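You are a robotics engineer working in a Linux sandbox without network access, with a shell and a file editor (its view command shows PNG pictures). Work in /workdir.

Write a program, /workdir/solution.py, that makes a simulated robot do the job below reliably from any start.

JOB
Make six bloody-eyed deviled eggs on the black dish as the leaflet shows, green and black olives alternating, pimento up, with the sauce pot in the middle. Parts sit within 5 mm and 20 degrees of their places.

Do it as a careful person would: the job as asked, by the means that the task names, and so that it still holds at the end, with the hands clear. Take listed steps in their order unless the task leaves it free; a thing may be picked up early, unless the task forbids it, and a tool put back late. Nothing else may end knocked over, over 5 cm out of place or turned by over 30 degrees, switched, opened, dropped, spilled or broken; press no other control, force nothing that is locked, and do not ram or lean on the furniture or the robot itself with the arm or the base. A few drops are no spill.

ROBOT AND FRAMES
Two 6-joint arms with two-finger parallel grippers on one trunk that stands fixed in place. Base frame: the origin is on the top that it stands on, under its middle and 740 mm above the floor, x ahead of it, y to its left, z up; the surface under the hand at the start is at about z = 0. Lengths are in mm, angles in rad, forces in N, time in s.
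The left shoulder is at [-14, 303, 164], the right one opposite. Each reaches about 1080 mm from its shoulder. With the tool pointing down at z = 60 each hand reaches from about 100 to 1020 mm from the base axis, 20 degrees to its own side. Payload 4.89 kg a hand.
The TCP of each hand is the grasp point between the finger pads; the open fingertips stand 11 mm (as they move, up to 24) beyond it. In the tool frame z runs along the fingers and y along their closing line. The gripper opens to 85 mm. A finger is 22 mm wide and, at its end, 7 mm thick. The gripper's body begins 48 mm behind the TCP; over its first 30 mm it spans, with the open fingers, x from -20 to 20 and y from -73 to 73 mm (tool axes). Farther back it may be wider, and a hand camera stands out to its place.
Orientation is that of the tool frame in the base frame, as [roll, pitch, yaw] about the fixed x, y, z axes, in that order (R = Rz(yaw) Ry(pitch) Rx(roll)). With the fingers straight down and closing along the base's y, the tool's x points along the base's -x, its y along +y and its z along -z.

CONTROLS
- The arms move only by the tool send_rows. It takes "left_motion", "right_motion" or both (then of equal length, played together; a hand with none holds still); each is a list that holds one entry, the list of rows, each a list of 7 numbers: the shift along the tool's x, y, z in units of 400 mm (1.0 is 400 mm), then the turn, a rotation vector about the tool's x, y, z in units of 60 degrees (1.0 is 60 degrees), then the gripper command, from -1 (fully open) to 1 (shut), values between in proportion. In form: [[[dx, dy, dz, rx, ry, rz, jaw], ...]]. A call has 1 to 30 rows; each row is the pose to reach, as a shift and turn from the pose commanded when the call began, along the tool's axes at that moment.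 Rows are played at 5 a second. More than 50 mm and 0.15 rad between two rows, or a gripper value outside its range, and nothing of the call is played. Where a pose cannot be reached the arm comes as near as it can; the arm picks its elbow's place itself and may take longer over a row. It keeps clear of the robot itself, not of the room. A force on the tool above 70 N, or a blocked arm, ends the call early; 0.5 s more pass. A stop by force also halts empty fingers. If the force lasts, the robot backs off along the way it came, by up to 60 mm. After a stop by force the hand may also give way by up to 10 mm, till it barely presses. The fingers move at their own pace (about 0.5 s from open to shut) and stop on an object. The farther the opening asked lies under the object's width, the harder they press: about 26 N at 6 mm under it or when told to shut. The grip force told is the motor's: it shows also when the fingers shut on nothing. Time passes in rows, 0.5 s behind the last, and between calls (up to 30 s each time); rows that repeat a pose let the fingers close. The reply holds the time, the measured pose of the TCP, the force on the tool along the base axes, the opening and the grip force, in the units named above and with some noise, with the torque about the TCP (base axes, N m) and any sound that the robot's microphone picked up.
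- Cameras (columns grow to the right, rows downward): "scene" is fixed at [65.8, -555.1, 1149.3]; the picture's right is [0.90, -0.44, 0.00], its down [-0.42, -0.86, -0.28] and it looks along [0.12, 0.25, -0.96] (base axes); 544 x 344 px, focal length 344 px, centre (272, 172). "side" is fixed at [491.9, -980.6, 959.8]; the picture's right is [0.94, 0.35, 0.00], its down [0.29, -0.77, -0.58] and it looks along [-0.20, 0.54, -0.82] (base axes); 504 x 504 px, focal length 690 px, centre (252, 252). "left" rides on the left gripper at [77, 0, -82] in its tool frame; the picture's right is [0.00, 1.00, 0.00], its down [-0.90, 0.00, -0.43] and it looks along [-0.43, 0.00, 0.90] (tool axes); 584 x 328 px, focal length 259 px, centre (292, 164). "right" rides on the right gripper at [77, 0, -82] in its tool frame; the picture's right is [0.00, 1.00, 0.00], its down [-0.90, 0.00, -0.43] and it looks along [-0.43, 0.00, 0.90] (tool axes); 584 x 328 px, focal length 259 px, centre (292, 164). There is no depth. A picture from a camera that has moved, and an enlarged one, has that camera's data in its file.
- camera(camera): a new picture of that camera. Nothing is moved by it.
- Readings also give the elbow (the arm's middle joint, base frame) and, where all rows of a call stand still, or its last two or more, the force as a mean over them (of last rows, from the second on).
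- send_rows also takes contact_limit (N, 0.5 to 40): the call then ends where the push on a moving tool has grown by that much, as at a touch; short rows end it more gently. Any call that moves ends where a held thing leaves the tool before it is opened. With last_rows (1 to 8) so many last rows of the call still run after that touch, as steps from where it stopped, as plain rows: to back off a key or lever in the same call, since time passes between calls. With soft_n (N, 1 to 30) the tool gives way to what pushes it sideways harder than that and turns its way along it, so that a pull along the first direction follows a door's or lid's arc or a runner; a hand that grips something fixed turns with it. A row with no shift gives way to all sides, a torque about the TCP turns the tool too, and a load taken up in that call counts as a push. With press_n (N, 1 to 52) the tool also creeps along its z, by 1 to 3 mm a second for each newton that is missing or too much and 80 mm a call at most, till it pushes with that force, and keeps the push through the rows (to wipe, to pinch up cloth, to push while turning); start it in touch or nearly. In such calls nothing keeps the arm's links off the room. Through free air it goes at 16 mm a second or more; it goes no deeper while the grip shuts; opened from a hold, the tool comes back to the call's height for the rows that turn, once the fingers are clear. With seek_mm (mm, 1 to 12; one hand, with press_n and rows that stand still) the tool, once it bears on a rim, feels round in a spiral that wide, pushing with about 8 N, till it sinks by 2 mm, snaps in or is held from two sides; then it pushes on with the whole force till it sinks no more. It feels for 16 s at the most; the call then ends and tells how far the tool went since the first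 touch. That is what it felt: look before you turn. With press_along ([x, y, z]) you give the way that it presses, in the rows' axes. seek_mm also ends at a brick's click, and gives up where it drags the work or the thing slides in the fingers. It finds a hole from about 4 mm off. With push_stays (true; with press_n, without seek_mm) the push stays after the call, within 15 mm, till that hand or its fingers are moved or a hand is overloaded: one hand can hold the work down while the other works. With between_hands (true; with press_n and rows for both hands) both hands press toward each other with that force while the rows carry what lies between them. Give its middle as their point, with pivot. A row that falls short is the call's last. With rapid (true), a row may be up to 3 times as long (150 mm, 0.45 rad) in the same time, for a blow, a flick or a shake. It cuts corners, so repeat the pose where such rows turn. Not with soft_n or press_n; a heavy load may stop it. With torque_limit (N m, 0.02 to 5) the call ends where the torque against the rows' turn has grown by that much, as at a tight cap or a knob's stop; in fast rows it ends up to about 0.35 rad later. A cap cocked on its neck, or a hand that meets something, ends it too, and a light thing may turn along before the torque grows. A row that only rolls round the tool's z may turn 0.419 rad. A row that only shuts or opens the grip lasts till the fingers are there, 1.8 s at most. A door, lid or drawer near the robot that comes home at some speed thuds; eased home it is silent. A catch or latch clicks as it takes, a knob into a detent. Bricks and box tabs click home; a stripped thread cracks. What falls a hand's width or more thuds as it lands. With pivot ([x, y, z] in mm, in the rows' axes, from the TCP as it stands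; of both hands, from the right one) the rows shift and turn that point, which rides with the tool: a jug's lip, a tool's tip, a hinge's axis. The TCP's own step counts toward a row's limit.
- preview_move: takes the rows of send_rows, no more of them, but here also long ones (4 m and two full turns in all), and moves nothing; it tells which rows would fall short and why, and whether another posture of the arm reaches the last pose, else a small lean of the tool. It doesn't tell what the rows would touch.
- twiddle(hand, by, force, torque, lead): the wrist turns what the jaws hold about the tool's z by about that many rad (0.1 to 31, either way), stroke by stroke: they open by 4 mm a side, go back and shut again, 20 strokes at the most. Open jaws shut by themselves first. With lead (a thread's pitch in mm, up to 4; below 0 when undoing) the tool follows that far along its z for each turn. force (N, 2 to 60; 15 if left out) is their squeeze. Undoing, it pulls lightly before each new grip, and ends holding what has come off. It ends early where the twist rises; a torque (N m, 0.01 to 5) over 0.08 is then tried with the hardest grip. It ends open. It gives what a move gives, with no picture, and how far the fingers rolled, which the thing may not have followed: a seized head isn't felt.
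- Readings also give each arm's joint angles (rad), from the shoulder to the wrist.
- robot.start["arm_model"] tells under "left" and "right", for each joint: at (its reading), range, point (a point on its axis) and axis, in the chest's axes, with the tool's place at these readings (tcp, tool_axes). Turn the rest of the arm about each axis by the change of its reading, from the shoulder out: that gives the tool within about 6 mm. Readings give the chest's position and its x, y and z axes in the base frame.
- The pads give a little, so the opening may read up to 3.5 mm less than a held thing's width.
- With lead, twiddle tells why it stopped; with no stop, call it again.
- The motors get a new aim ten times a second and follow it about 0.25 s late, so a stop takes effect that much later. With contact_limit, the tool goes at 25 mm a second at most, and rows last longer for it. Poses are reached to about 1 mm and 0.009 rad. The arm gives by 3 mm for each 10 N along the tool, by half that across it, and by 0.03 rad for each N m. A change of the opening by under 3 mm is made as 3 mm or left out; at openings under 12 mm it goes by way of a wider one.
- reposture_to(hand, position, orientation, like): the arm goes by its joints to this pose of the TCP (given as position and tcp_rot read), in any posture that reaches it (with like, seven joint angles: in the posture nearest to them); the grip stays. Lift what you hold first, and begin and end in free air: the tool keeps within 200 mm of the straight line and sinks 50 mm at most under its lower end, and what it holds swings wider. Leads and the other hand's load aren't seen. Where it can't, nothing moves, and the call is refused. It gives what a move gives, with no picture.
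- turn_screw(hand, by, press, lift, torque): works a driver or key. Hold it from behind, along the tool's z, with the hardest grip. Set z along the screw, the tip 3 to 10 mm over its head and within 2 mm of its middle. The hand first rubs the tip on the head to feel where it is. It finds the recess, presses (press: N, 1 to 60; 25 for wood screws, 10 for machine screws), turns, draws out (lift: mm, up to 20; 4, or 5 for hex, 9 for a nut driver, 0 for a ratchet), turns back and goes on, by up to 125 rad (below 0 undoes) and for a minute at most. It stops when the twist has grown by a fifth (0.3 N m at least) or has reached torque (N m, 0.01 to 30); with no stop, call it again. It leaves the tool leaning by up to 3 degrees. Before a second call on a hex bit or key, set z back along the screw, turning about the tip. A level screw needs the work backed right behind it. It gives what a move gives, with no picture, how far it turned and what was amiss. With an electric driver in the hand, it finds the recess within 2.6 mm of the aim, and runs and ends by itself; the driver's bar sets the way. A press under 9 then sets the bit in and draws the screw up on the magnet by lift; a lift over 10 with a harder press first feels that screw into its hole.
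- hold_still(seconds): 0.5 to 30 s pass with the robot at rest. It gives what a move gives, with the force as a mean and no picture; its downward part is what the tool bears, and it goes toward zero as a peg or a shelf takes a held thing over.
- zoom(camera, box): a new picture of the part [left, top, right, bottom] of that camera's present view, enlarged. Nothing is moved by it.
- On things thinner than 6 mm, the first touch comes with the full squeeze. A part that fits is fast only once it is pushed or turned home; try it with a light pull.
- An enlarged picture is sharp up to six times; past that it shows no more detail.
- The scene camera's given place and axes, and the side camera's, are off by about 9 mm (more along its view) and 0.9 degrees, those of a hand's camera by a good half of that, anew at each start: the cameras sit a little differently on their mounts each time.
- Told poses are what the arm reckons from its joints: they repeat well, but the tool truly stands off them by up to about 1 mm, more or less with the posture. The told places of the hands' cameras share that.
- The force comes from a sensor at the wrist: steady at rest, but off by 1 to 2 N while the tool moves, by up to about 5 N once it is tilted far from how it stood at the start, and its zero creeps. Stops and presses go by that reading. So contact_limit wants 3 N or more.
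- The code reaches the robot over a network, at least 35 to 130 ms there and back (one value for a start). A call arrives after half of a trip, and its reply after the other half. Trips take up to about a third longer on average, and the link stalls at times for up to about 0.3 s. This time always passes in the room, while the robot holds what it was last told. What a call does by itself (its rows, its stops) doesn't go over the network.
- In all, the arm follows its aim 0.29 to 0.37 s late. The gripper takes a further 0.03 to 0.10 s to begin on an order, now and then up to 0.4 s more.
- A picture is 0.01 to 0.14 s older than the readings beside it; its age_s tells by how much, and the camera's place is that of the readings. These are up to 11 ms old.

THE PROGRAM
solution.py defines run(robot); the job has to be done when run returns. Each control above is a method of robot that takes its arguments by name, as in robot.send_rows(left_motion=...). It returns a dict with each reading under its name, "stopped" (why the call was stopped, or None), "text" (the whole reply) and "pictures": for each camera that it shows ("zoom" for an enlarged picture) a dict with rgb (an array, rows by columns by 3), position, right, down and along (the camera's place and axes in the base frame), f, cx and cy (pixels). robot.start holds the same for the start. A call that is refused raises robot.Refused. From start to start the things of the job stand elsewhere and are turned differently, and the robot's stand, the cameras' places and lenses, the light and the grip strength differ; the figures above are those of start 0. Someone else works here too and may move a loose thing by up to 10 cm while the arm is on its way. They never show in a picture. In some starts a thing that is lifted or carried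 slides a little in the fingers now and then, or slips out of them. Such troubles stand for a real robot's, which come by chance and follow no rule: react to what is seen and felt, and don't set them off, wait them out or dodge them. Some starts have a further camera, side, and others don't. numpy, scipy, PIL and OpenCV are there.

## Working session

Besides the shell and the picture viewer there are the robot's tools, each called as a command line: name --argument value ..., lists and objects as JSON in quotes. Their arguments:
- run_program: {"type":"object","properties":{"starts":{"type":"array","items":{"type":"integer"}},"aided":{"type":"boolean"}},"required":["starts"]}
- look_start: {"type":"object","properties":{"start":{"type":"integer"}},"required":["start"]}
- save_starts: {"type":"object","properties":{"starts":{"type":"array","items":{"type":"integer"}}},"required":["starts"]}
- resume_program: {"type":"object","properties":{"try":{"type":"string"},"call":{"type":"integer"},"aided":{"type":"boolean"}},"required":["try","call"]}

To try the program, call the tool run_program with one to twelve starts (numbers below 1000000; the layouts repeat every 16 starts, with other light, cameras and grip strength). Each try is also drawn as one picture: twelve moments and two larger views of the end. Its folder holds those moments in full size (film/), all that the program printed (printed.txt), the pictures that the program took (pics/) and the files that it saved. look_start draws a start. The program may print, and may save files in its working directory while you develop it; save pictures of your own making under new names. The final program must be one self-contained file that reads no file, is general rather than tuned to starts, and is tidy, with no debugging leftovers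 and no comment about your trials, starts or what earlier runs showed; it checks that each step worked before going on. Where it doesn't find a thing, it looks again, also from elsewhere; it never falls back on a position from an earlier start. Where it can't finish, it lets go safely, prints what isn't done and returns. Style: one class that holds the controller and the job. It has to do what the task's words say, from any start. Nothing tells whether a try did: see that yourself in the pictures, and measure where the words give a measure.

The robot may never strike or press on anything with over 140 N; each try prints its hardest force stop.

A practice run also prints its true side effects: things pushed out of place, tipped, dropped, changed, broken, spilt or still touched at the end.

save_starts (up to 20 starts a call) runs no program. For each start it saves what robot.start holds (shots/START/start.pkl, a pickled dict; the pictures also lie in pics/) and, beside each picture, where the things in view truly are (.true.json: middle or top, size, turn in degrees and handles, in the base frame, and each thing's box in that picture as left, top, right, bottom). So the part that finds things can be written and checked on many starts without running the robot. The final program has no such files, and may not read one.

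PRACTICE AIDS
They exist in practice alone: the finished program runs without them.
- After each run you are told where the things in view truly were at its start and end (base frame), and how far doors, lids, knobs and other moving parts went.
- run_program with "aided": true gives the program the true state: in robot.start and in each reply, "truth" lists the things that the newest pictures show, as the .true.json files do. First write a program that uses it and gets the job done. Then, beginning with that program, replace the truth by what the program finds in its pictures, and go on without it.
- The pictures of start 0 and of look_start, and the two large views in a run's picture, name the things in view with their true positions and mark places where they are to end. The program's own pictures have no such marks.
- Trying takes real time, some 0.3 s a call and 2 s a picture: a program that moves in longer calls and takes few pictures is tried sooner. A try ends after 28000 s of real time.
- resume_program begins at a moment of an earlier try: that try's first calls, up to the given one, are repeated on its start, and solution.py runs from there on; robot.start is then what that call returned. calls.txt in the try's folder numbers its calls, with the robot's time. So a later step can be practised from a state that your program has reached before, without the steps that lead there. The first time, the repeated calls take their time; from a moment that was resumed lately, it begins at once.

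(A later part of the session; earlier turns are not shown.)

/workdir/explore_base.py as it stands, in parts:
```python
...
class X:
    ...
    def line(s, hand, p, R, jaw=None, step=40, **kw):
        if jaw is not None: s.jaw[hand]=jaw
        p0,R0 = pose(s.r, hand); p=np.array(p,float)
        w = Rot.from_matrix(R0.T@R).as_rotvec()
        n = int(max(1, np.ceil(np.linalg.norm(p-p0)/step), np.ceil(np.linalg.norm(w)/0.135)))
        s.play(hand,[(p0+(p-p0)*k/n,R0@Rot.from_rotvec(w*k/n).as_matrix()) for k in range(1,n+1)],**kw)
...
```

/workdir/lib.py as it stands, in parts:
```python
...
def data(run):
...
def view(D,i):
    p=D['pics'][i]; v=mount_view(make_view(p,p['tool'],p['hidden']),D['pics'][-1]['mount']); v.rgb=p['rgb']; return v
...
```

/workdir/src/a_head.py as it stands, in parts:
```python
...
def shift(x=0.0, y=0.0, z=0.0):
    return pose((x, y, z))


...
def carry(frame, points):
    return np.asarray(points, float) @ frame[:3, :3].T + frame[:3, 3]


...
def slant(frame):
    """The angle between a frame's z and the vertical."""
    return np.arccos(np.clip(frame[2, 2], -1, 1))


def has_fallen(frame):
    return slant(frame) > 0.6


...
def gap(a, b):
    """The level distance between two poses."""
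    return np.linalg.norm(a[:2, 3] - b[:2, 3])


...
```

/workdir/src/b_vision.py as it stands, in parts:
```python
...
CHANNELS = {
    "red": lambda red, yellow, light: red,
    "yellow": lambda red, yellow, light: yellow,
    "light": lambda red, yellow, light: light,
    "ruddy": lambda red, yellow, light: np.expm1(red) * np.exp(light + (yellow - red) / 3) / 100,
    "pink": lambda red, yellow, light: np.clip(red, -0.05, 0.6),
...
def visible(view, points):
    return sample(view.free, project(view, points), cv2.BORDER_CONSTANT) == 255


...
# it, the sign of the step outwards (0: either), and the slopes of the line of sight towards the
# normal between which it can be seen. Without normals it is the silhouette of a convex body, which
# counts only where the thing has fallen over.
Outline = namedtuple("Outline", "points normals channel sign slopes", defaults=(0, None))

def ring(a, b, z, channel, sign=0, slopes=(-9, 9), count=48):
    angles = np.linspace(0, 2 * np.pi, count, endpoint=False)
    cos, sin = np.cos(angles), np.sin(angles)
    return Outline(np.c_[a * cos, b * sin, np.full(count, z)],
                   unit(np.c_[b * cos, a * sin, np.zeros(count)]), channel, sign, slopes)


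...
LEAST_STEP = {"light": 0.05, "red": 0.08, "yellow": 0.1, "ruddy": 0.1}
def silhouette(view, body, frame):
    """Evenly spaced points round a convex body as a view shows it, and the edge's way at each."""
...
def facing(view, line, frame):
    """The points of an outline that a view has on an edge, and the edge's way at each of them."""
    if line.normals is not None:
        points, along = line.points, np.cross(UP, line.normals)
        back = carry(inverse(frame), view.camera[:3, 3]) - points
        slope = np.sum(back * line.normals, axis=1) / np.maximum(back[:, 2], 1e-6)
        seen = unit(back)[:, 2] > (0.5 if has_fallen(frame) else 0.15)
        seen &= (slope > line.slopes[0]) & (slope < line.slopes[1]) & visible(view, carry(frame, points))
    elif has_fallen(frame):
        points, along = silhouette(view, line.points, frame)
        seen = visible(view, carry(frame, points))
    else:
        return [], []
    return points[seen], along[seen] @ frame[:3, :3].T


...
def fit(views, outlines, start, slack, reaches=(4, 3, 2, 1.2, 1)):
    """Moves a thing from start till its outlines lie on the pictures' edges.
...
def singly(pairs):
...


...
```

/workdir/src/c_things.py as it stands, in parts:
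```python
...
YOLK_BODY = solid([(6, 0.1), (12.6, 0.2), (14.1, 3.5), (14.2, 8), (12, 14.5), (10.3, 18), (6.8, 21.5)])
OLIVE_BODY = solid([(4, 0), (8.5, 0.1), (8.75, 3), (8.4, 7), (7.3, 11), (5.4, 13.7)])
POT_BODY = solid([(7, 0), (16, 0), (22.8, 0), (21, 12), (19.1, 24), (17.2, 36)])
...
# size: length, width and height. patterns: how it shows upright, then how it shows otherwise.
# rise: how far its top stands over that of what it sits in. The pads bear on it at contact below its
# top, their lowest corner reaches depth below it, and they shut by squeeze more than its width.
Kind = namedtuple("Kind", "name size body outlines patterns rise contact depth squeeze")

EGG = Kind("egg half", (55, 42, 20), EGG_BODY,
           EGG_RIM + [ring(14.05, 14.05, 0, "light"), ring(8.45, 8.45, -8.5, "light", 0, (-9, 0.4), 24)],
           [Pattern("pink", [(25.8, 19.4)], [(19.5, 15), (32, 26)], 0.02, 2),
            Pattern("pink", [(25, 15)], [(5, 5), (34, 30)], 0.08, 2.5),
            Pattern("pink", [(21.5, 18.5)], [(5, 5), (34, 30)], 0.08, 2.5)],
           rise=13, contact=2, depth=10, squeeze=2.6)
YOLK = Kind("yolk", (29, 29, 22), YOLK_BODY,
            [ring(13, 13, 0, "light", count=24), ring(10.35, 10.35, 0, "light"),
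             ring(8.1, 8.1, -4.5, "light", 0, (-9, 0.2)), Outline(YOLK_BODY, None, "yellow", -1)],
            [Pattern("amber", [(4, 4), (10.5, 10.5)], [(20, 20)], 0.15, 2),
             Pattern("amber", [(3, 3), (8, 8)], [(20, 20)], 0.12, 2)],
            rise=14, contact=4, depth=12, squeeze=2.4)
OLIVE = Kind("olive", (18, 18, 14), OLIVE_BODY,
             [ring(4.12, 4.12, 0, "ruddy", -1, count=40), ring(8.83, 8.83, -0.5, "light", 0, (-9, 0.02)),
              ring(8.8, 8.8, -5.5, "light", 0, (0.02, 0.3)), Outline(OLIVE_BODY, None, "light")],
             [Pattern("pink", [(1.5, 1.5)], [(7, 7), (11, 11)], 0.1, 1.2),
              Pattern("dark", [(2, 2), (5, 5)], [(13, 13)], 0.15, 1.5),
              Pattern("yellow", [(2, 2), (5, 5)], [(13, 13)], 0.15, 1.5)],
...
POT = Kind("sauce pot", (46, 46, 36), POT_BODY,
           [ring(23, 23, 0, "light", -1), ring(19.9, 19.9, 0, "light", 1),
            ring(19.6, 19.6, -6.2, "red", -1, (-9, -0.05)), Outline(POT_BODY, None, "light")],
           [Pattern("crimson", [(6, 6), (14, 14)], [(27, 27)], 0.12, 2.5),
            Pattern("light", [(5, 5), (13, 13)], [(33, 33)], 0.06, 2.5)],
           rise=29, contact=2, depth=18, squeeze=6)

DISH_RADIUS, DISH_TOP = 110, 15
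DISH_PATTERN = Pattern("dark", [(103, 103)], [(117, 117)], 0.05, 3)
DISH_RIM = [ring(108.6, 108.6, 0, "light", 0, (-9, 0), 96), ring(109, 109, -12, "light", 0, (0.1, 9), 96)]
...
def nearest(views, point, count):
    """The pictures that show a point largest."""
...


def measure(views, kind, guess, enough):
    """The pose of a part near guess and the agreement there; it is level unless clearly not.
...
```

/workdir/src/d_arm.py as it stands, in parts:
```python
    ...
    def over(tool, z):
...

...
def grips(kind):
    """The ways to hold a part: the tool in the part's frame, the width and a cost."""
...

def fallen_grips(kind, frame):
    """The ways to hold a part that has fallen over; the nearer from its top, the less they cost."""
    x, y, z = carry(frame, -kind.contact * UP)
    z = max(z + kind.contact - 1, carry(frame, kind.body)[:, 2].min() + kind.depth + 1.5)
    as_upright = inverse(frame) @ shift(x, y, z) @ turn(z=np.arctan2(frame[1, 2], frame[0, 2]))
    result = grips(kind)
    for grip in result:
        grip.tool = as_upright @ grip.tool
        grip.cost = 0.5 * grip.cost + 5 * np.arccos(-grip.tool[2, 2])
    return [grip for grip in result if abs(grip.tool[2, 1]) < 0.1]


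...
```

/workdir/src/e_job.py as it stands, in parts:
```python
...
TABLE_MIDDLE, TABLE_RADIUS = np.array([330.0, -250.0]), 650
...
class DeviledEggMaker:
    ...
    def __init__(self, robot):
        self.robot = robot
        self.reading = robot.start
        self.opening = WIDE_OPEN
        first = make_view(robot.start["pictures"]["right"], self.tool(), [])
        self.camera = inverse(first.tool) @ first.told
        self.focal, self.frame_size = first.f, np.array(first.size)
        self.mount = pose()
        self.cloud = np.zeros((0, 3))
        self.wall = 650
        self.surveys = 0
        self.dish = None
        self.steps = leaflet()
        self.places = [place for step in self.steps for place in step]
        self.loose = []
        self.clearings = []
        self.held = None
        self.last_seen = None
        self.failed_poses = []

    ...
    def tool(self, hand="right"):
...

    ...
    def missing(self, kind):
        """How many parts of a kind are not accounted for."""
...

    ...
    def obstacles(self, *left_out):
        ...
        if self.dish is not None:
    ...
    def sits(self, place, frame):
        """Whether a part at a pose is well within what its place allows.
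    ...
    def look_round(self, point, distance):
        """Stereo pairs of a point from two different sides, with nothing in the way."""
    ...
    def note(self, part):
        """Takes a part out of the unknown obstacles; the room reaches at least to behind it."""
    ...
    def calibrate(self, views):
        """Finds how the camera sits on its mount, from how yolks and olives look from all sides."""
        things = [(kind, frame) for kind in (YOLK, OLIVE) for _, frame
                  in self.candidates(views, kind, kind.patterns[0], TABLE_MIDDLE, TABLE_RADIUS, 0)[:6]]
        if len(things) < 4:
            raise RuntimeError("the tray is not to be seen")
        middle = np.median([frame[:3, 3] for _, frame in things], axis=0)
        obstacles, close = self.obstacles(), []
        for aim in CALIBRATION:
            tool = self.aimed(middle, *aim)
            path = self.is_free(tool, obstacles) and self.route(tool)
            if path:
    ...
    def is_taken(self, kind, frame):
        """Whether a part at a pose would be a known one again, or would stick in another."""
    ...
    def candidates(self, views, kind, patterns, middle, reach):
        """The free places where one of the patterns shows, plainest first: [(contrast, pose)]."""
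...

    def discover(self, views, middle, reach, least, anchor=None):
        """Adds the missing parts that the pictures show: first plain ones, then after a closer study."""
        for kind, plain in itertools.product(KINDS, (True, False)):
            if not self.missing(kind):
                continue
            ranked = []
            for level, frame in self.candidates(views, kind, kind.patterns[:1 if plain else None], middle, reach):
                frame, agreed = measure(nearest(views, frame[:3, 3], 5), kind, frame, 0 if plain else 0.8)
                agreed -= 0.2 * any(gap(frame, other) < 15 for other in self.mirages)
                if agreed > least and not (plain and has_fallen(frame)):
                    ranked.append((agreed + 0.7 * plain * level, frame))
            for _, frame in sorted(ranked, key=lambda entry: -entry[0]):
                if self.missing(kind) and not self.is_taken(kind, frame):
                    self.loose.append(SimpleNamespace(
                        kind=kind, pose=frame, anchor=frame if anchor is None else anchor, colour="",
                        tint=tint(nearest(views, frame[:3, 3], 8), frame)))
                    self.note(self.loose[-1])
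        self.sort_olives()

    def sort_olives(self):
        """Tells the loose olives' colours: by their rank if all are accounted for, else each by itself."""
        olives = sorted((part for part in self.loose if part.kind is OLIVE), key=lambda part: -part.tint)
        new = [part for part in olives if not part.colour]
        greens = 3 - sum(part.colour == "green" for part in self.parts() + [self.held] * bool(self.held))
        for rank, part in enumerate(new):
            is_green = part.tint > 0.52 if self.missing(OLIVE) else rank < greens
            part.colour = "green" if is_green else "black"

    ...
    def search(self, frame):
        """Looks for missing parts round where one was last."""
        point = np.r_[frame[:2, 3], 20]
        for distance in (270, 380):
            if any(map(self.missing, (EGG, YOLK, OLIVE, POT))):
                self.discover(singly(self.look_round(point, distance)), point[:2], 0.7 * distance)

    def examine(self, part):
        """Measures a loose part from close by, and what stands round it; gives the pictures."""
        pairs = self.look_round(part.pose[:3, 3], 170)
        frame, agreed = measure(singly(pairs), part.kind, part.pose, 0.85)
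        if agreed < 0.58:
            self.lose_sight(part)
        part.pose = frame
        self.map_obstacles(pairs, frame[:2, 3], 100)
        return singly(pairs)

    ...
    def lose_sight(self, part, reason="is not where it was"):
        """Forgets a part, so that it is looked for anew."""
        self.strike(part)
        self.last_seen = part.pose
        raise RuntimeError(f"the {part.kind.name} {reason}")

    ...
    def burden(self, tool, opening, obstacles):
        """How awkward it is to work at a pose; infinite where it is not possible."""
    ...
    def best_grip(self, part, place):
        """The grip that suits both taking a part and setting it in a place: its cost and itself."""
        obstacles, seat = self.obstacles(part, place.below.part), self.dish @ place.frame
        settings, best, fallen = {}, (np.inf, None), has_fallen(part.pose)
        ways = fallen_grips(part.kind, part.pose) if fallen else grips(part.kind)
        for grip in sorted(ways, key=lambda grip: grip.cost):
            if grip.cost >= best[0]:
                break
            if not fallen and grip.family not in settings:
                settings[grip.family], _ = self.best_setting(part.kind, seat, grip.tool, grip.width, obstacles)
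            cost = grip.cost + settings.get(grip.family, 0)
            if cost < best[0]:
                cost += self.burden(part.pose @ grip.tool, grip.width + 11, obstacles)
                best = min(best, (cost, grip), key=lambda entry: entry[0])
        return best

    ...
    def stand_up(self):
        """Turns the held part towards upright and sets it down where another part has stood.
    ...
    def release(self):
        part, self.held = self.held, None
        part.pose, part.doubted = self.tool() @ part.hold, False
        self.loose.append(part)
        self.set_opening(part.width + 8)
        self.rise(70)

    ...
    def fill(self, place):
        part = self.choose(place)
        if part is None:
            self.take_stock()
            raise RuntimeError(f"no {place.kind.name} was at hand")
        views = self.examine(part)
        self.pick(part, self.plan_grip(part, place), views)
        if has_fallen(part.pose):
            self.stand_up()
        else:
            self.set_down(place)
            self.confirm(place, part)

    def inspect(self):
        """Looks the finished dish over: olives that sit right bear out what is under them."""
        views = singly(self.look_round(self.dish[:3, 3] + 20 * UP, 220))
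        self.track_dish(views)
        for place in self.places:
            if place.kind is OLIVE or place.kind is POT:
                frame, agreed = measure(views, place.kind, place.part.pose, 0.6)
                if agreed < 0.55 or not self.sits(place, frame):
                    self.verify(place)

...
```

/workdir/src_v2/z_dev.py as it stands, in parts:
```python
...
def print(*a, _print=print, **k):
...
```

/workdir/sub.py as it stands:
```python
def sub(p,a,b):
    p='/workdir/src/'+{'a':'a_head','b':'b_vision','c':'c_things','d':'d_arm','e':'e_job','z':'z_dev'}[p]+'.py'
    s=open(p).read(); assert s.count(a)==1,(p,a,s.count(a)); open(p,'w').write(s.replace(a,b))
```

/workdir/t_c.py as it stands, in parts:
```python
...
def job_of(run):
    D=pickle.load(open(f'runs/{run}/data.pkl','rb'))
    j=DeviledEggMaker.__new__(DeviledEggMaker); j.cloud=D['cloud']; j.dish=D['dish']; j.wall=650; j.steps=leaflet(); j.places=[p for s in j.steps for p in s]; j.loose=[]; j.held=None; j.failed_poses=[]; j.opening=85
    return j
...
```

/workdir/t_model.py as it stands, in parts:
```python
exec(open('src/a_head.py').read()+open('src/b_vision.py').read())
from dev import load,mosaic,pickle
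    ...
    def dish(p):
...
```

```bash
cd /workdir; python - <<'E'
from sub import sub
s=open('src/e_job.py').read()
a=s.index('    def discover('); b=s.index('    def sort_olives(')
s=s[:a]+'''    def identify(self, views, kind, plain, middle, reach):
        """Measures the candidates for a kind, all or the plain ones; likeliest first: [(agreement, pose)]."""
        ranked = []
        for level, frame in self.candidates(views, kind, kind.patterns[:1 if plain else None], middle, reach):
            frame, agreed = measure(nearest(views, frame[:3, 3], 5), kind, frame, 0 if plain else 0.8)
            agreed -= 0.15 * any(gap(frame, other) < 15 for other in self.mirages)
            if not (plain and has_fallen(frame)):
                ranked.append((agreed + 0.7 * plain * level, agreed, frame))
        return [entry[1:] for entry in sorted(ranked, key=lambda entry: -entry[0])]

    def discover(self, views, middle, reach, anchor=None):
        """Adds the missing parts that the pictures show. anchor: where to go on if they prove false."""
        for kind, plain in itertools.product(KINDS, (True, False)):
            for agreed, frame in self.identify(views, kind, plain, middle, reach) if self.missing(kind) else []:
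                if agreed > kind.least and self.missing(kind) and not self.is_taken(kind, frame):
                    self.loose.append(SimpleNamespace(
                        kind=kind, pose=frame, anchor=frame if anchor is None else anchor, colour="",
                        tint=tint(nearest(views, frame[:3, 3], 8), frame)))
                    self.note(self.loose[-1])
        self.sort_olives()

'''+s[b:]
open('src/e_job.py','w').write(s)
sub('e','in self.candidates(views, kind, kind.patterns[0], TABLE_MIDDLE, TABLE_RADIUS, 0)[:6]]','in self.identify(views, kind, True, TABLE_MIDDLE, TABLE_RADIUS)[:6]]')
sub('e','''            if any(map(self.missing, (EGG, YOLK, OLIVE, POT))):
                self.discover(singly(self.look_round(point, distance)), point[:2], 0.7 * distance)''','''            if any(map(self.missing, KINDS)):
                self.discover(singly(self.look_round(point, distance)), point[:2], 0.7 * distance, frame)''')
sub('e','''        if agreed < 0.58:
            self.lose_sight(part)
        part.pose = frame
''','''        if agreed < max(part.kind.least, 0.58):
            self.mirages.append(part.pose)
            self.lose_sight(part)
        part.pose = part.anchor = frame
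''')
sub('e','''        self.last_seen = part.pose
''','''        self.last_seen = part.anchor
''')
sub('e','''        part.pose, part.doubted = self.tool() @ part.hold, False
''','''        part.pose = part.anchor = self.tool() @ part.hold
        part.doubted = False
''')
sub('e','''        self.clearings = []
''','''        self.clearings = []
        self.mirages = []
''')
sub('e','''                frame, agreed = measure(views, place.kind, place.part.pose, 0.6)
                if agreed < 0.55 or not self.sits(place, frame):''','''                frame, agreed = measure(views, place.kind, place.part.pose, 0.7)
                if agreed < 0.7 or not self.sits(place, frame):''')
sub('e','''        obstacles, seat = self.obstacles(part, place.below.part), self.dish @ place.frame
        settings, best, fallen = {}, (np.inf, None), has_fallen(part.pose)
        ways = fallen_grips(part.kind, part.pose) if fallen else grips(part.kind)
''','''        here, there = self.obstacles(part), self.obstacles(part, place.below.part)
        seat, settings, best, fallen = self.dish @ place.frame, {}, (np.inf, None), needs_righting(part)
        ways = fallen_grips(part.kind, part.pose) if fallen else grips(part.kind)
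''')
sub('e','grip.tool, grip.width, obstacles)\n            cost = grip.cost','grip.tool, grip.width, there)\n            cost = grip.cost')
sub('e','cost += self.burden(part.pose @ grip.tool, grip.width + 11, obstacles)','cost += self.burden(part.pose @ grip.tool, grip.width + 11, here)')
sub('e','''        if has_fallen(part.pose):
            self.stand_up()''','''        if needs_righting(part):
            self.stand_up()''')
sub('d','def fallen_grips(','''def needs_righting(part):
    """Whether a part has to be stood up before it can be placed; an egg half rights itself."""
    return part.kind is not EGG and has_fallen(part.pose)


def fallen_grips(''')
s=open('src/c_things.py').read()
s=s.replace('outlines patterns rise','outlines patterns least rise')
s=s.replace('rise=13,','least=0.4, rise=13,').replace('rise=14,','least=0.58, rise=14,').replace('rise=9,','least=0.68, rise=9,').replace('rise=29,','least=0.4, rise=29,')
s=s.replace("# rise: how far","# least: the agreement that tells it from chance.\n# rise: how far")
s=s.replace('\nDISH_RADIUS, DISH_TOP','KINDS = (EGG, YOLK, OLIVE, POT)\n\nDISH_RADIUS, DISH_TOP')
open('src/c_things.py','w').write(s)
E
sed -i 's/j.failed_poses=\[\];/j.failed_poses=[]; j.mirages=[]; j.clearings=[];/' t_c.py
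grep -E "INSPECTED" runs/02[24]*/log.txt | cut -c1-140
cat > t_p.py <<'E'
from t_c import *
import re
for run,picks in (('024_start6',(111,158,232,240,280,302,360,368)),('024_start14',(115,153,183,205,213,325))):
  D=data(run); j=job_of(run)
  for p in j.steps[0]+j.steps[1]: p.part=SimpleNamespace(kind=p.kind,pose=j.dish@p.frame,seat=p.frame)
  for l in open(f'runs/{run}/log.txt'):
    m=re.search(r"searched \((\S+) (\S+) .*last \[\('([a-z ]+)'.*pic (\d+)",l)
    if not m or int(m[4]) not in picks: continue
    kind={k.name:k for k in KINDS}[m[3]]; i=int(m[4]); vs=[view(D,k) for k in range(i-4,i)]
    for plain in (True,False):
        t=time.time(); R=j.identify(vs,kind,plain,np.array([float(m[1]),float(m[2])]),190)
        print(run,i,kind.name,plain,'%.0fs'%(time.time()-t),[('%.2f'%a,int(np.degrees(slant(f))),*f[:3,3].round().astype(int).tolist()) for a,f in R if not (a>.8 and slant(f)<.1)][:4],flush=True)
E
python t_p.py
```

```text
runs/022_start0/log.txt:[749.7] INSPECTED ['0.64', '0.78', '0.79', '0.67', '0.76', '0.78', '0.91'] pic 193
runs/022_start13/log.txt:[695.7] INSPECTED ['0.76', '0.79', '0.77', '0.62', '0.71', '0.76', '0.92'] pic 193
runs/022_start2/log.txt:[770.2] INSPECTED ['0.78', '0.79', '0.80', '0.73', '0.72', '0.68', '0.90'] pic 194
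runs/022_start7/log.txt:[854.7] INSPECTED ['0.76', '0.65', '0.81', '0.80', '0.72', '0.68', '0.78'] pic 207
runs/022_start8/log.txt:[783.8] INSPECTED ['0.74', '0.75', '0.83', '0.76', '0.70', '0.73', '0.88'] pic 203
runs/022_start9/log.txt:[806.5] INSPECTED ['0.76', '0.62', '0.75', '0.61', '0.64', '0.64', '0.87'] pic 200
024_start6 111 yolk True 1s [('0.77', 0, 246, -534, 26), ('0.69', 0, 246, -596, 26), ('0.65', 0, 246, -658, 26), ('0.64', 0, 188, -658, 25)]
024_start6 111 yolk False 13s [('0.77', 0, 246, -534, 26), ('0.70', 0, 246, -596, 26), ('0.70', 73, 173, -597, 19), ('0.66', 0, 188, -658, 25)]
024_start6 158 yolk True 0s [('0.40', 0, 215, -678, 25)]
024_start6 158 yolk False 3s [('0.86', 65, 207, -685, 20)]
024_start6 232 olive True 1s [('0.88', 12, 293, -653, 20), ('0.80', 0, 339, -597, 17), ('0.76', 15, 293, -597, 20), ('0.78', 0, 339, -541, 18)]
024_start6 232 olive False 10s [('0.92', 88, 298, -537, 13), ('0.91', 87, 298, -537, 13), ('0.88', 12, 293, -653, 20), ('0.77', 0, 339, -541, 18)]
024_start6 240 olive True 1s [('0.85', 13, 339, -541, 19), ('0.24', 0, 343, -408, 36)]
024_start6 240 olive False 12s [('0.85', 13, 339, -541, 19), ('0.81', 90, 299, -538, 11), ('0.60', 97, 285, -299, 20), ('0.54', 50, 162, -392, 19)]
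024_start6 280 olive True 1s [('0.78', 0, 340, -541, 19), ('0.43', 0, 300, -536, 15), ('0.50', 18, 487, -314, 17), ('0.27', 0, 240, -289, 11)]
024_start6 280 olive False 11s [('0.96', 80, 297, -538, 12), ('0.92', 11, 339, -597, 19), ('0.79', 0, 340, -541, 19), ('0.63', 75, 484, -306, 21)]
024_start6 302 olive True 1s [('0.86', 12, 338, -654, 18), ('0.93', 12, 292, -653, 18), ('0.96', 8, 293, -597, 18), ('0.71', 31, 344, -601, 16)]
024_start6 302 olive False 7s [('1.00', 81, 343, -600, 13), ('0.96', 8, 293, -597, 18), ('0.93', 12, 292, -653, 18), ('0.86', 12, 338, -654, 18)]
024_start14 115 yolk True 1s [('0.79', 0, 278, -494, 26), ('0.76', 0, 277, -618, 26), ('0.77', 0, 219, -617, 26), ('0.41', 0, 210, -555, 19)]
024_start14 115 yolk False 12s [('0.79', 0, 278, -494, 26), ('0.78', 74, 222, -556, 19), ('0.77', 0, 219, -617, 26), ('0.77', 0, 277, -618, 26)]
024_start14 153 yolk True 0s [('0.40', 0, 266, -618, 24)]
024_start14 153 yolk False 3s [('0.73', 73, 272, -612, 19)]
024_start14 183 olive True 2s [('0.78', 0, 371, -556, 17), ('0.78', 0, 325, -556, 18), ('0.53', 27, 329, -504, 17), ('0.38', 0, 305, -397, 36)]
024_start14 183 olive False 6s [('1.00', 81, 328, -503, 14), ('0.78', 0, 325, -556, 18), ('0.78', 0, 371, -556, 17), ('0.58', 67, 358, -357, 32)]
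024_start14 205 olive True 1s [('0.92', 11, 371, -612, 18), ('0.54', 26, 372, -551, 17)]
024_start14 205 olive False 2s [('1.00', 80, 372, -552, 14), ('0.92', 11, 371, -612, 18)]
024_start14 213 olive True 1s [('0.05', 0, 228, -257, 25)]
024_start14 213 olive False 6s [('0.99', 84, 372, -552, 13), ('0.59', 41, 342, -222, 20), ('0.48', 55, 226, -277, 16), ('0.32', 0, 236, -272, 15)]
024_start14 325 olive True 1s [('0.85', 31, 372, -551, 15), ('0.76', 0, 265, -357, 50), ('0.31', 0, 237, -354, 13), ('0.24', 0, 343, -390, 16)]
024_start14 325 olive False 7s [('0.81', 74, 371, -555, 11), ('0.77', 0, 265, -357, 50), ('0.38', 56, 346, -391, 10), ('0.31', 0, 237, -354, 13)]
```

```bash
cd /workdir; python - <<'E'
from sub import sub
s=open('src/b_vision.py').read()
a=s.index('    elif has_fallen(frame):'); b=s.index('    return points[seen], along[seen]')
s=s[:a]+'''    else:
        points, along = silhouette(view, line.points, frame)
        seen = has_fallen(frame) | (points[:, 2] > line.limits)
    seen &= visible(view, carry(frame, points))
'''+s[b:]
s=s.replace('(slope < line.slopes[1]) & visible(view, carry(frame, points))','(slope < line.slopes[1])').replace('line.slopes','line.limits').replace('sign slopes", defaults=(0, None))','sign limits")')
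s=s.replace('''Without normals it is the silhouette of a convex body, which
# counts only where the thing has fallen over.''','''Without normals it is the silhouette of a convex body, and its
# limit is the height down to which it stands free when upright.''')
open('src/b_vision.py','w').write(s)
sub('c','Outline(YOLK_BODY, None, "yellow", -1)','Outline(YOLK_BODY, None, "yellow", -1, 1)')
sub('c','Outline(OLIVE_BODY, None, "light")','Outline(OLIVE_BODY, None, "light", 0, 1)')
sub('c','Outline(POT_BODY, None, "light")','Outline(POT_BODY, None, "light", 0, 1)')
E
cat > t_p.py <<'E'
from t_c import *
import re
CHANNELS['bright']=lambda red,yellow,light: np.exp(light)/100
CHANNELS['root']=lambda red,yellow,light: np.exp(light/2)/5
CHANNELS['golden']=lambda red,yellow,light: -np.expm1(-yellow)*np.exp(light+(yellow-red)/3)/100
LEAST_STEP.update(bright=0.05,golden=0.1,root=0.05)
O,Y,Pt=OLIVE.outlines,YOLK.outlines,POT.outlines
V={OLIVE.name:{'old':O,'log':[O[0],Outline(OLIVE_BODY,None,'light',0,-8)],'root':[O[0],Outline(OLIVE_BODY,None,'root',0,-8)],'lin':[O[0],Outline(OLIVE_BODY,None,'bright',0,-8)]},
 YOLK.name:{'old':Y,'log':Y[1:3]+[Outline(YOLK_BODY,None,'yellow',-1,-13)],'lin':Y[1:3]+[Outline(YOLK_BODY,None,'golden',-1,-13)],'all':Y[:3]+[Outline(YOLK_BODY,None,'yellow',-1,-13)]},
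 POT.name:{'old':Pt,'log':Pt[:3]+[Outline(POT_BODY,None,'light',0,-28)]}}
K={k.name:k for k in KINDS}; R={}
def test(tag,kind,vs,g):
    for name,L in V[kind.name].items():
        f,a=fit(vs,L,g,(6,6,6,1e-3,1e-3,.01)); f2,a2=fit(vs,L,f,(6,6,6,.3,.3,.01))
        R.setdefault((kind.name,tag,name),[]).append((a,a2-a,np.degrees(slant(f2)),f[2,3]-g[2,3],gap(f,g)))
for run in ('022_start0','022_start13','022_start7','022_start9','022_start2','018_start12'):
  D=data(run); j=job_of(run)
  for l in open(f'runs/{run}/log.txt'):
    m=re.search(r'examine (yolk|olive|sauce pot) +\w* *\((\S+) (\S+) (\S+) \| yaw (\S+) tilt (\S+)\).*pic (\d+)',l)
    if m and float(m[4])<39 and float(m[6])==0:
        i=int(m[7]); g=shift(*map(float,m.group(2,3,4))); test('examine',K[m[1]],[view(D,k) for k in range(i-4,i)],g)
        test('far',K[m[1]],nearest([view(D,k) for k in range(0,24)],g[:3,3],5),g)
    m=re.search(r'INSPECTED.*pic (\d+)',l)
    if m:
        i=int(m[1]); vs=[view(D,k) for k in range(i-4,i)]
        for p in j.steps[2]+j.steps[3]+j.steps[4]: test('inspect',p.kind,vs,j.dish@p.frame)
for k in sorted(R): a=np.array(R[k]); print(k,len(a),'agree %.2f min %.2f gain %.2f max %.2f tilt %.1f max %.1f dz %.2f gap %.2f'%(a[:,0].mean(),a[:,0].min(),a[:,1].mean(),a[:,1].max(),a[:,2].mean(),a[:,2].max(),a[:,3].mean(),a[:,4].mean()))
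E
python t_p.py
```

```text
('olive', 'examine', 'lin') 30 agree 0.95 min 0.86 gain -0.00 max 0.02 tilt 3.6 max 6.3 dz 0.67 gap 0.09
('olive', 'examine', 'log') 30 agree 0.95 min 0.83 gain -0.00 max 0.03 tilt 3.9 max 7.7 dz 0.42 gap 0.07
('olive', 'examine', 'old') 30 agree 0.95 min 0.87 gain 0.00 max 0.02 tilt 3.7 max 6.6 dz 0.19 gap 0.07
('olive', 'examine', 'root') 30 agree 0.95 min 0.87 gain -0.00 max 0.02 tilt 3.7 max 7.4 dz 0.54 gap 0.08
('olive', 'far', 'lin') 30 agree 0.92 min 0.79 gain 0.00 max 0.03 tilt 9.8 max 21.6 dz -0.51 gap 0.91
('olive', 'far', 'log') 30 agree 0.87 min 0.73 gain 0.00 max 0.08 tilt 12.1 max 27.8 dz -0.82 gap 0.88
('olive', 'far', 'old') 30 agree 0.84 min 0.70 gain 0.02 max 0.20 tilt 16.9 max 29.9 dz -0.37 gap 0.89
('olive', 'far', 'root') 30 agree 0.90 min 0.77 gain 0.00 max 0.06 tilt 11.1 max 25.2 dz -0.68 gap 0.90
('olive', 'inspect', 'lin') 36 agree 0.76 min 0.64 gain 0.04 max 0.11 tilt 13.9 max 32.1 dz -0.73 gap 1.10
('olive', 'inspect', 'log') 36 agree 0.78 min 0.66 gain 0.02 max 0.09 tilt 11.9 max 30.0 dz -0.79 gap 1.10
('olive', 'inspect', 'old') 36 agree 0.79 min 0.65 gain 0.03 max 0.10 tilt 10.5 max 21.5 dz -0.86 gap 1.10
('olive', 'inspect', 'root') 36 agree 0.77 min 0.65 gain 0.04 max 0.11 tilt 13.7 max 31.6 dz -0.76 gap 1.10
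('sauce pot', 'examine', 'log') 6 agree 0.97 min 0.95 gain 0.00 max 0.01 tilt 0.8 max 1.5 dz 0.23 gap 0.05
('sauce pot', 'examine', 'old') 6 agree 0.97 min 0.94 gain -0.00 max 0.00 tilt 0.7 max 1.2 dz 0.00 gap 0.04
('sauce pot', 'far', 'log') 6 agree 0.57 min 0.42 gain 0.02 max 0.08 tilt 3.4 max 4.7 dz 2.69 gap 0.88
('sauce pot', 'far', 'old') 6 agree 0.62 min 0.53 gain 0.00 max 0.04 tilt 2.2 max 2.8 dz -0.21 gap 0.89
('sauce pot', 'inspect', 'log') 6 agree 0.85 min 0.78 gain 0.01 max 0.02 tilt 1.7 max 3.2 dz 0.91 gap 0.70
('sauce pot', 'inspect', 'old') 6 agree 0.87 min 0.78 gain 0.01 max 0.02 tilt 1.8 max 2.7 dz 0.34 gap 0.71
('yolk', 'examine', 'all') 36 agree 0.89 min 0.81 gain -0.00 max 0.01 tilt 1.1 max 2.3 dz -0.28 gap 0.05
('yolk', 'examine', 'lin') 36 agree 0.86 min 0.79 gain -0.00 max 0.01 tilt 1.7 max 14.1 dz -0.13 gap 0.04
('yolk', 'examine', 'log') 36 agree 0.92 min 0.84 gain -0.01 max 0.01 tilt 1.5 max 15.4 dz -0.27 gap 0.05
('yolk', 'examine', 'old') 36 agree 0.92 min 0.89 gain 0.00 max 0.02 tilt 1.7 max 3.0 dz 0.00 gap 0.03
('yolk', 'far', 'all') 36 agree 0.54 min 0.44 gain 0.03 max 0.13 tilt 20.4 max 39.8 dz -3.77 gap 0.77
('yolk', 'far', 'lin') 36 agree 0.56 min 0.45 gain 0.08 max 0.21 tilt 23.0 max 43.1 dz -1.16 gap 0.55
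('yolk', 'far', 'log') 36 agree 0.54 min 0.44 gain 0.07 max 0.18 tilt 23.6 max 38.1 dz -3.16 gap 0.97
('yolk', 'far', 'old') 36 agree 0.48 min 0.40 gain 0.04 max 0.14 tilt 17.6 max 36.3 dz -1.98 gap 0.90
```

```bash
cd /workdir; python - <<'E'
from sub import sub
sub('b','''    "ruddy": lambda''','''    "bright": lambda red, yellow, light: np.exp(light / 2) / 5,
    "ruddy": lambda''')
sub('b','LEAST_STEP = {"light": 0.05,','LEAST_STEP = {"light": 0.05, "bright": 0.05,')
sub('c','''[ring(4.12, 4.12, 0, "ruddy", -1, count=40), ring(8.83, 8.83, -0.5, "light", 0, (-9, 0.02)),
              ring(8.8, 8.8, -5.5, "light", 0, (0.02, 0.3)), Outline(OLIVE_BODY, None, "light", 0, 1)],''','''[ring(4.12, 4.12, 0, "ruddy", -1), Outline(OLIVE_BODY, None, "bright", 0, -8)],''')
sub('c','least=0.58, rise=14','least=0.38, rise=14')
sub('c','least=0.4, rise=13','least=0.38, rise=13')
sub('c','least=0.4, rise=29','least=0.38, rise=29')
sub('e','if agreed < max(part.kind.least, 0.58):','if agreed < 0.58:')
sub('e','''place.part.pose, 0.7)
                if agreed < 0.7 or''','''place.part.pose, 0.6)
                if agreed < 0.6 or''')
sub('e','''        self.loose = []
        self.discover(''','''        self.discover(''')
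E
python - <<'E'
import glob,re,numpy as np
for f in sorted(glob.glob('/workdir/runs/0[12]*/log.txt')):
    T={}
    for l in open(f):
        m=re.search(r'loose (olive \w+|egg half|yolk) +\(.*\) (-?[\d.]+)',l)
        if m: T.setdefault(m[1],[]).append(float(m[2]))
    if 'olive green' in T and 'olive black' in T: print(f.split('/')[3][4:],'g %.2f b %.2f e %.2f'%(min(T['olive green']),max(T['olive black']),np.median(T['egg half'])),end=' | ')
E
```

```text
start0 g 0.66 b 0.25 e 0.00 | start0 g 0.68 b 0.25 e 0.00 | start0 g 0.79 b 0.25 e 0.00 | start0 g 0.65 b 0.25 e 0.00 | start1 g 0.58 b 0.34 e 0.00 | start10 g 0.91 b 0.33 e 0.00 | start15 g 0.81 b 0.35 e 0.00 | start2 g 0.67 b 0.37 e 0.00 | start4 g 0.66 b 0.27 e 0.00 | start5 g 1.02 b 0.47 e 0.00 | start6 g 0.84 b 0.32 e 0.00 | start7 g 0.88 b 0.38 e 0.00 | start1 g 0.56 b 0.33 e 0.23 | start12 g 0.66 b 0.31 e 0.21 | start3 g 0.96 b 0.24 e 0.18 | start4 g 0.66 b 0.30 e 0.21 | start7 g 0.93 b 0.36 e 0.22 | start9 g 0.79 b 0.28 e 0.22 | start1 g 0.44 b 0.36 e 0.23 | start4 g 0.57 b 0.29 e 0.21 | start10 g 0.88 b 0.35 e 0.23 | start12 g 1.04 b 0.33 e 0.21 | start2 g 0.75 b 0.38 e 0.27 | start3 g 0.96 b 0.27 e 0.18 | start7 g 0.85 b 0.36 e 0.22 | start9 g 0.81 b 0.29 e 0.21 | start0 g 0.64 b 0.26 e 0.21 | start13 g 0.98 b 0.30 e 0.21 | start2 g 0.67 b 0.38 e 0.27 | start6 g 0.82 b 0.34 e 0.28 | start7 g 0.88 b 0.37 e 0.22 | start8 g 0.91 b 0.35 e 0.22 | start9 g 0.80 b 0.30 e 0.21 | start0 g 0.67 b 0.26 e 0.21 | start7 g 0.89 b 0.37 e 0.21 | start14 g 0.67 b 0.26 e 0.21 | start6 g 1.03 b 0.36 e 0.28 | 
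```

```bash
cd /workdir && ls && wc -l src/* && cat build.sh && cat src/a_head.py
```

```text
__pycache__
build.sh
cals.pkl
dev.py
explore_base.py
kin.py
lib.py
log.txt
old_collect.py
pics
runs
sheet.py
shots
show.sh
solution.py
src
src_v1
src_v2
start0
sub.py
t1.py
t2.py
t3.py
t_a.py
t_b.py
t_c.py
t_cal.py
t_col.py
t_d.py
t_disc.py
t_e.py
t_fing.py
t_geo.py
t_model.py
t_p.py
t_pot.py
t_q.py
t_self.py
t_self2.py
t_self3.py
t_self4.py
t_self5.py
t_self6.py
t_sift.py
t_spot.py
t_stereo.py
t_tilt.py
t_tr.py
t_tr2.py
t_tr3.py
t_wall.py
view
   93 src/a_head.py
  366 src/b_vision.py
   91 src/c_things.py
  203 src/d_arm.py
  737 src/e_job.py
   21 src/y_tip.py
   80 src/z_dev.py
 1591 total
#!/bin/bash
cd /workdir
cat src/[a-e]_*.py > solution.py
[ "$1" = final ] || cat src/z_dev.py >> solution.py
[ -f "src/y_$1.py" ] && cat "src/y_$1.py" >> solution.py
python -m py_compile solution.py && wc -l solution.py
"""Six bloody-eyed deviled eggs on the black dish, made with the right hand.

Lengths are in mm and angles in rad. A pose is a 4 x 4 matrix in the base frame. The frame of a
part lies in the middle of its top face, z up; that of an egg has x along its long axis.
"""
import contextlib
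import functools
import itertools
from collections import namedtuple
from types import SimpleNamespace

import cv2
import numpy as np
from scipy import ndimage
from scipy.optimize import least_squares
from scipy.spatial import cKDTree
from scipy.spatial.transform import Rotation

UP = np.array([0.0, 0.0, 1.0])


# ---------------------------------------------------------------------------- poses

def pose(position=(0, 0, 0), rotation=None):
    result = np.eye(4)
    result[:3, 3] = position
    if rotation is not None:
        result[:3, :3] = rotation
    return result


def shift(x=0.0, y=0.0, z=0.0):
    return pose((x, y, z))


def turn(x=0.0, y=0.0, z=0.0):
    return twist((0, 0, 0, x, y, z))


def twist(six):
    """The pose of a shift and a rotation vector."""
    return pose(six[:3], cv2.Rodrigues(np.array(six[3:], float))[0])


def untwist(frame):
    return np.r_[frame[:3, 3], Rotation.from_matrix(frame[:3, :3]).as_rotvec()]


def inverse(frame):
    return pose(-frame[:3, 3] @ frame[:3, :3], frame[:3, :3].T)


def carry(frame, points):
    return np.asarray(points, float) @ frame[:3, :3].T + frame[:3, 3]


def unit(vectors):
    return vectors / np.linalg.norm(vectors, axis=-1, keepdims=True)


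def heading(frame):
    return np.arctan2(frame[1, 0], frame[0, 0])


def slant(frame):
    """The angle between a frame's z and the vertical."""
    return np.arccos(np.clip(frame[2, 2], -1, 1))


def has_fallen(frame):
    return slant(frame) > 0.6


def levelled(frame):
    return pose(frame[:3, 3]) @ turn(z=heading(frame))


def gap(a, b):
    """The level distance between two poses."""
    return np.linalg.norm(a[:2, 3] - b[:2, 3])


def angle_between(a, b):
    return np.arccos(np.clip((np.sum(a[:3, :3] * b[:3, :3]) - 1) / 2, -1, 1))


def downward(yaw, lean):
    """A tool that points down. At yaw 0 its camera is on the -x side; a lean lifts that side."""
    return turn(z=yaw) @ turn(y=np.pi + lean)


def ramp(value, zero_at, one_at):
    return np.clip((value - zero_at) / (one_at - zero_at), 0, 1)
```

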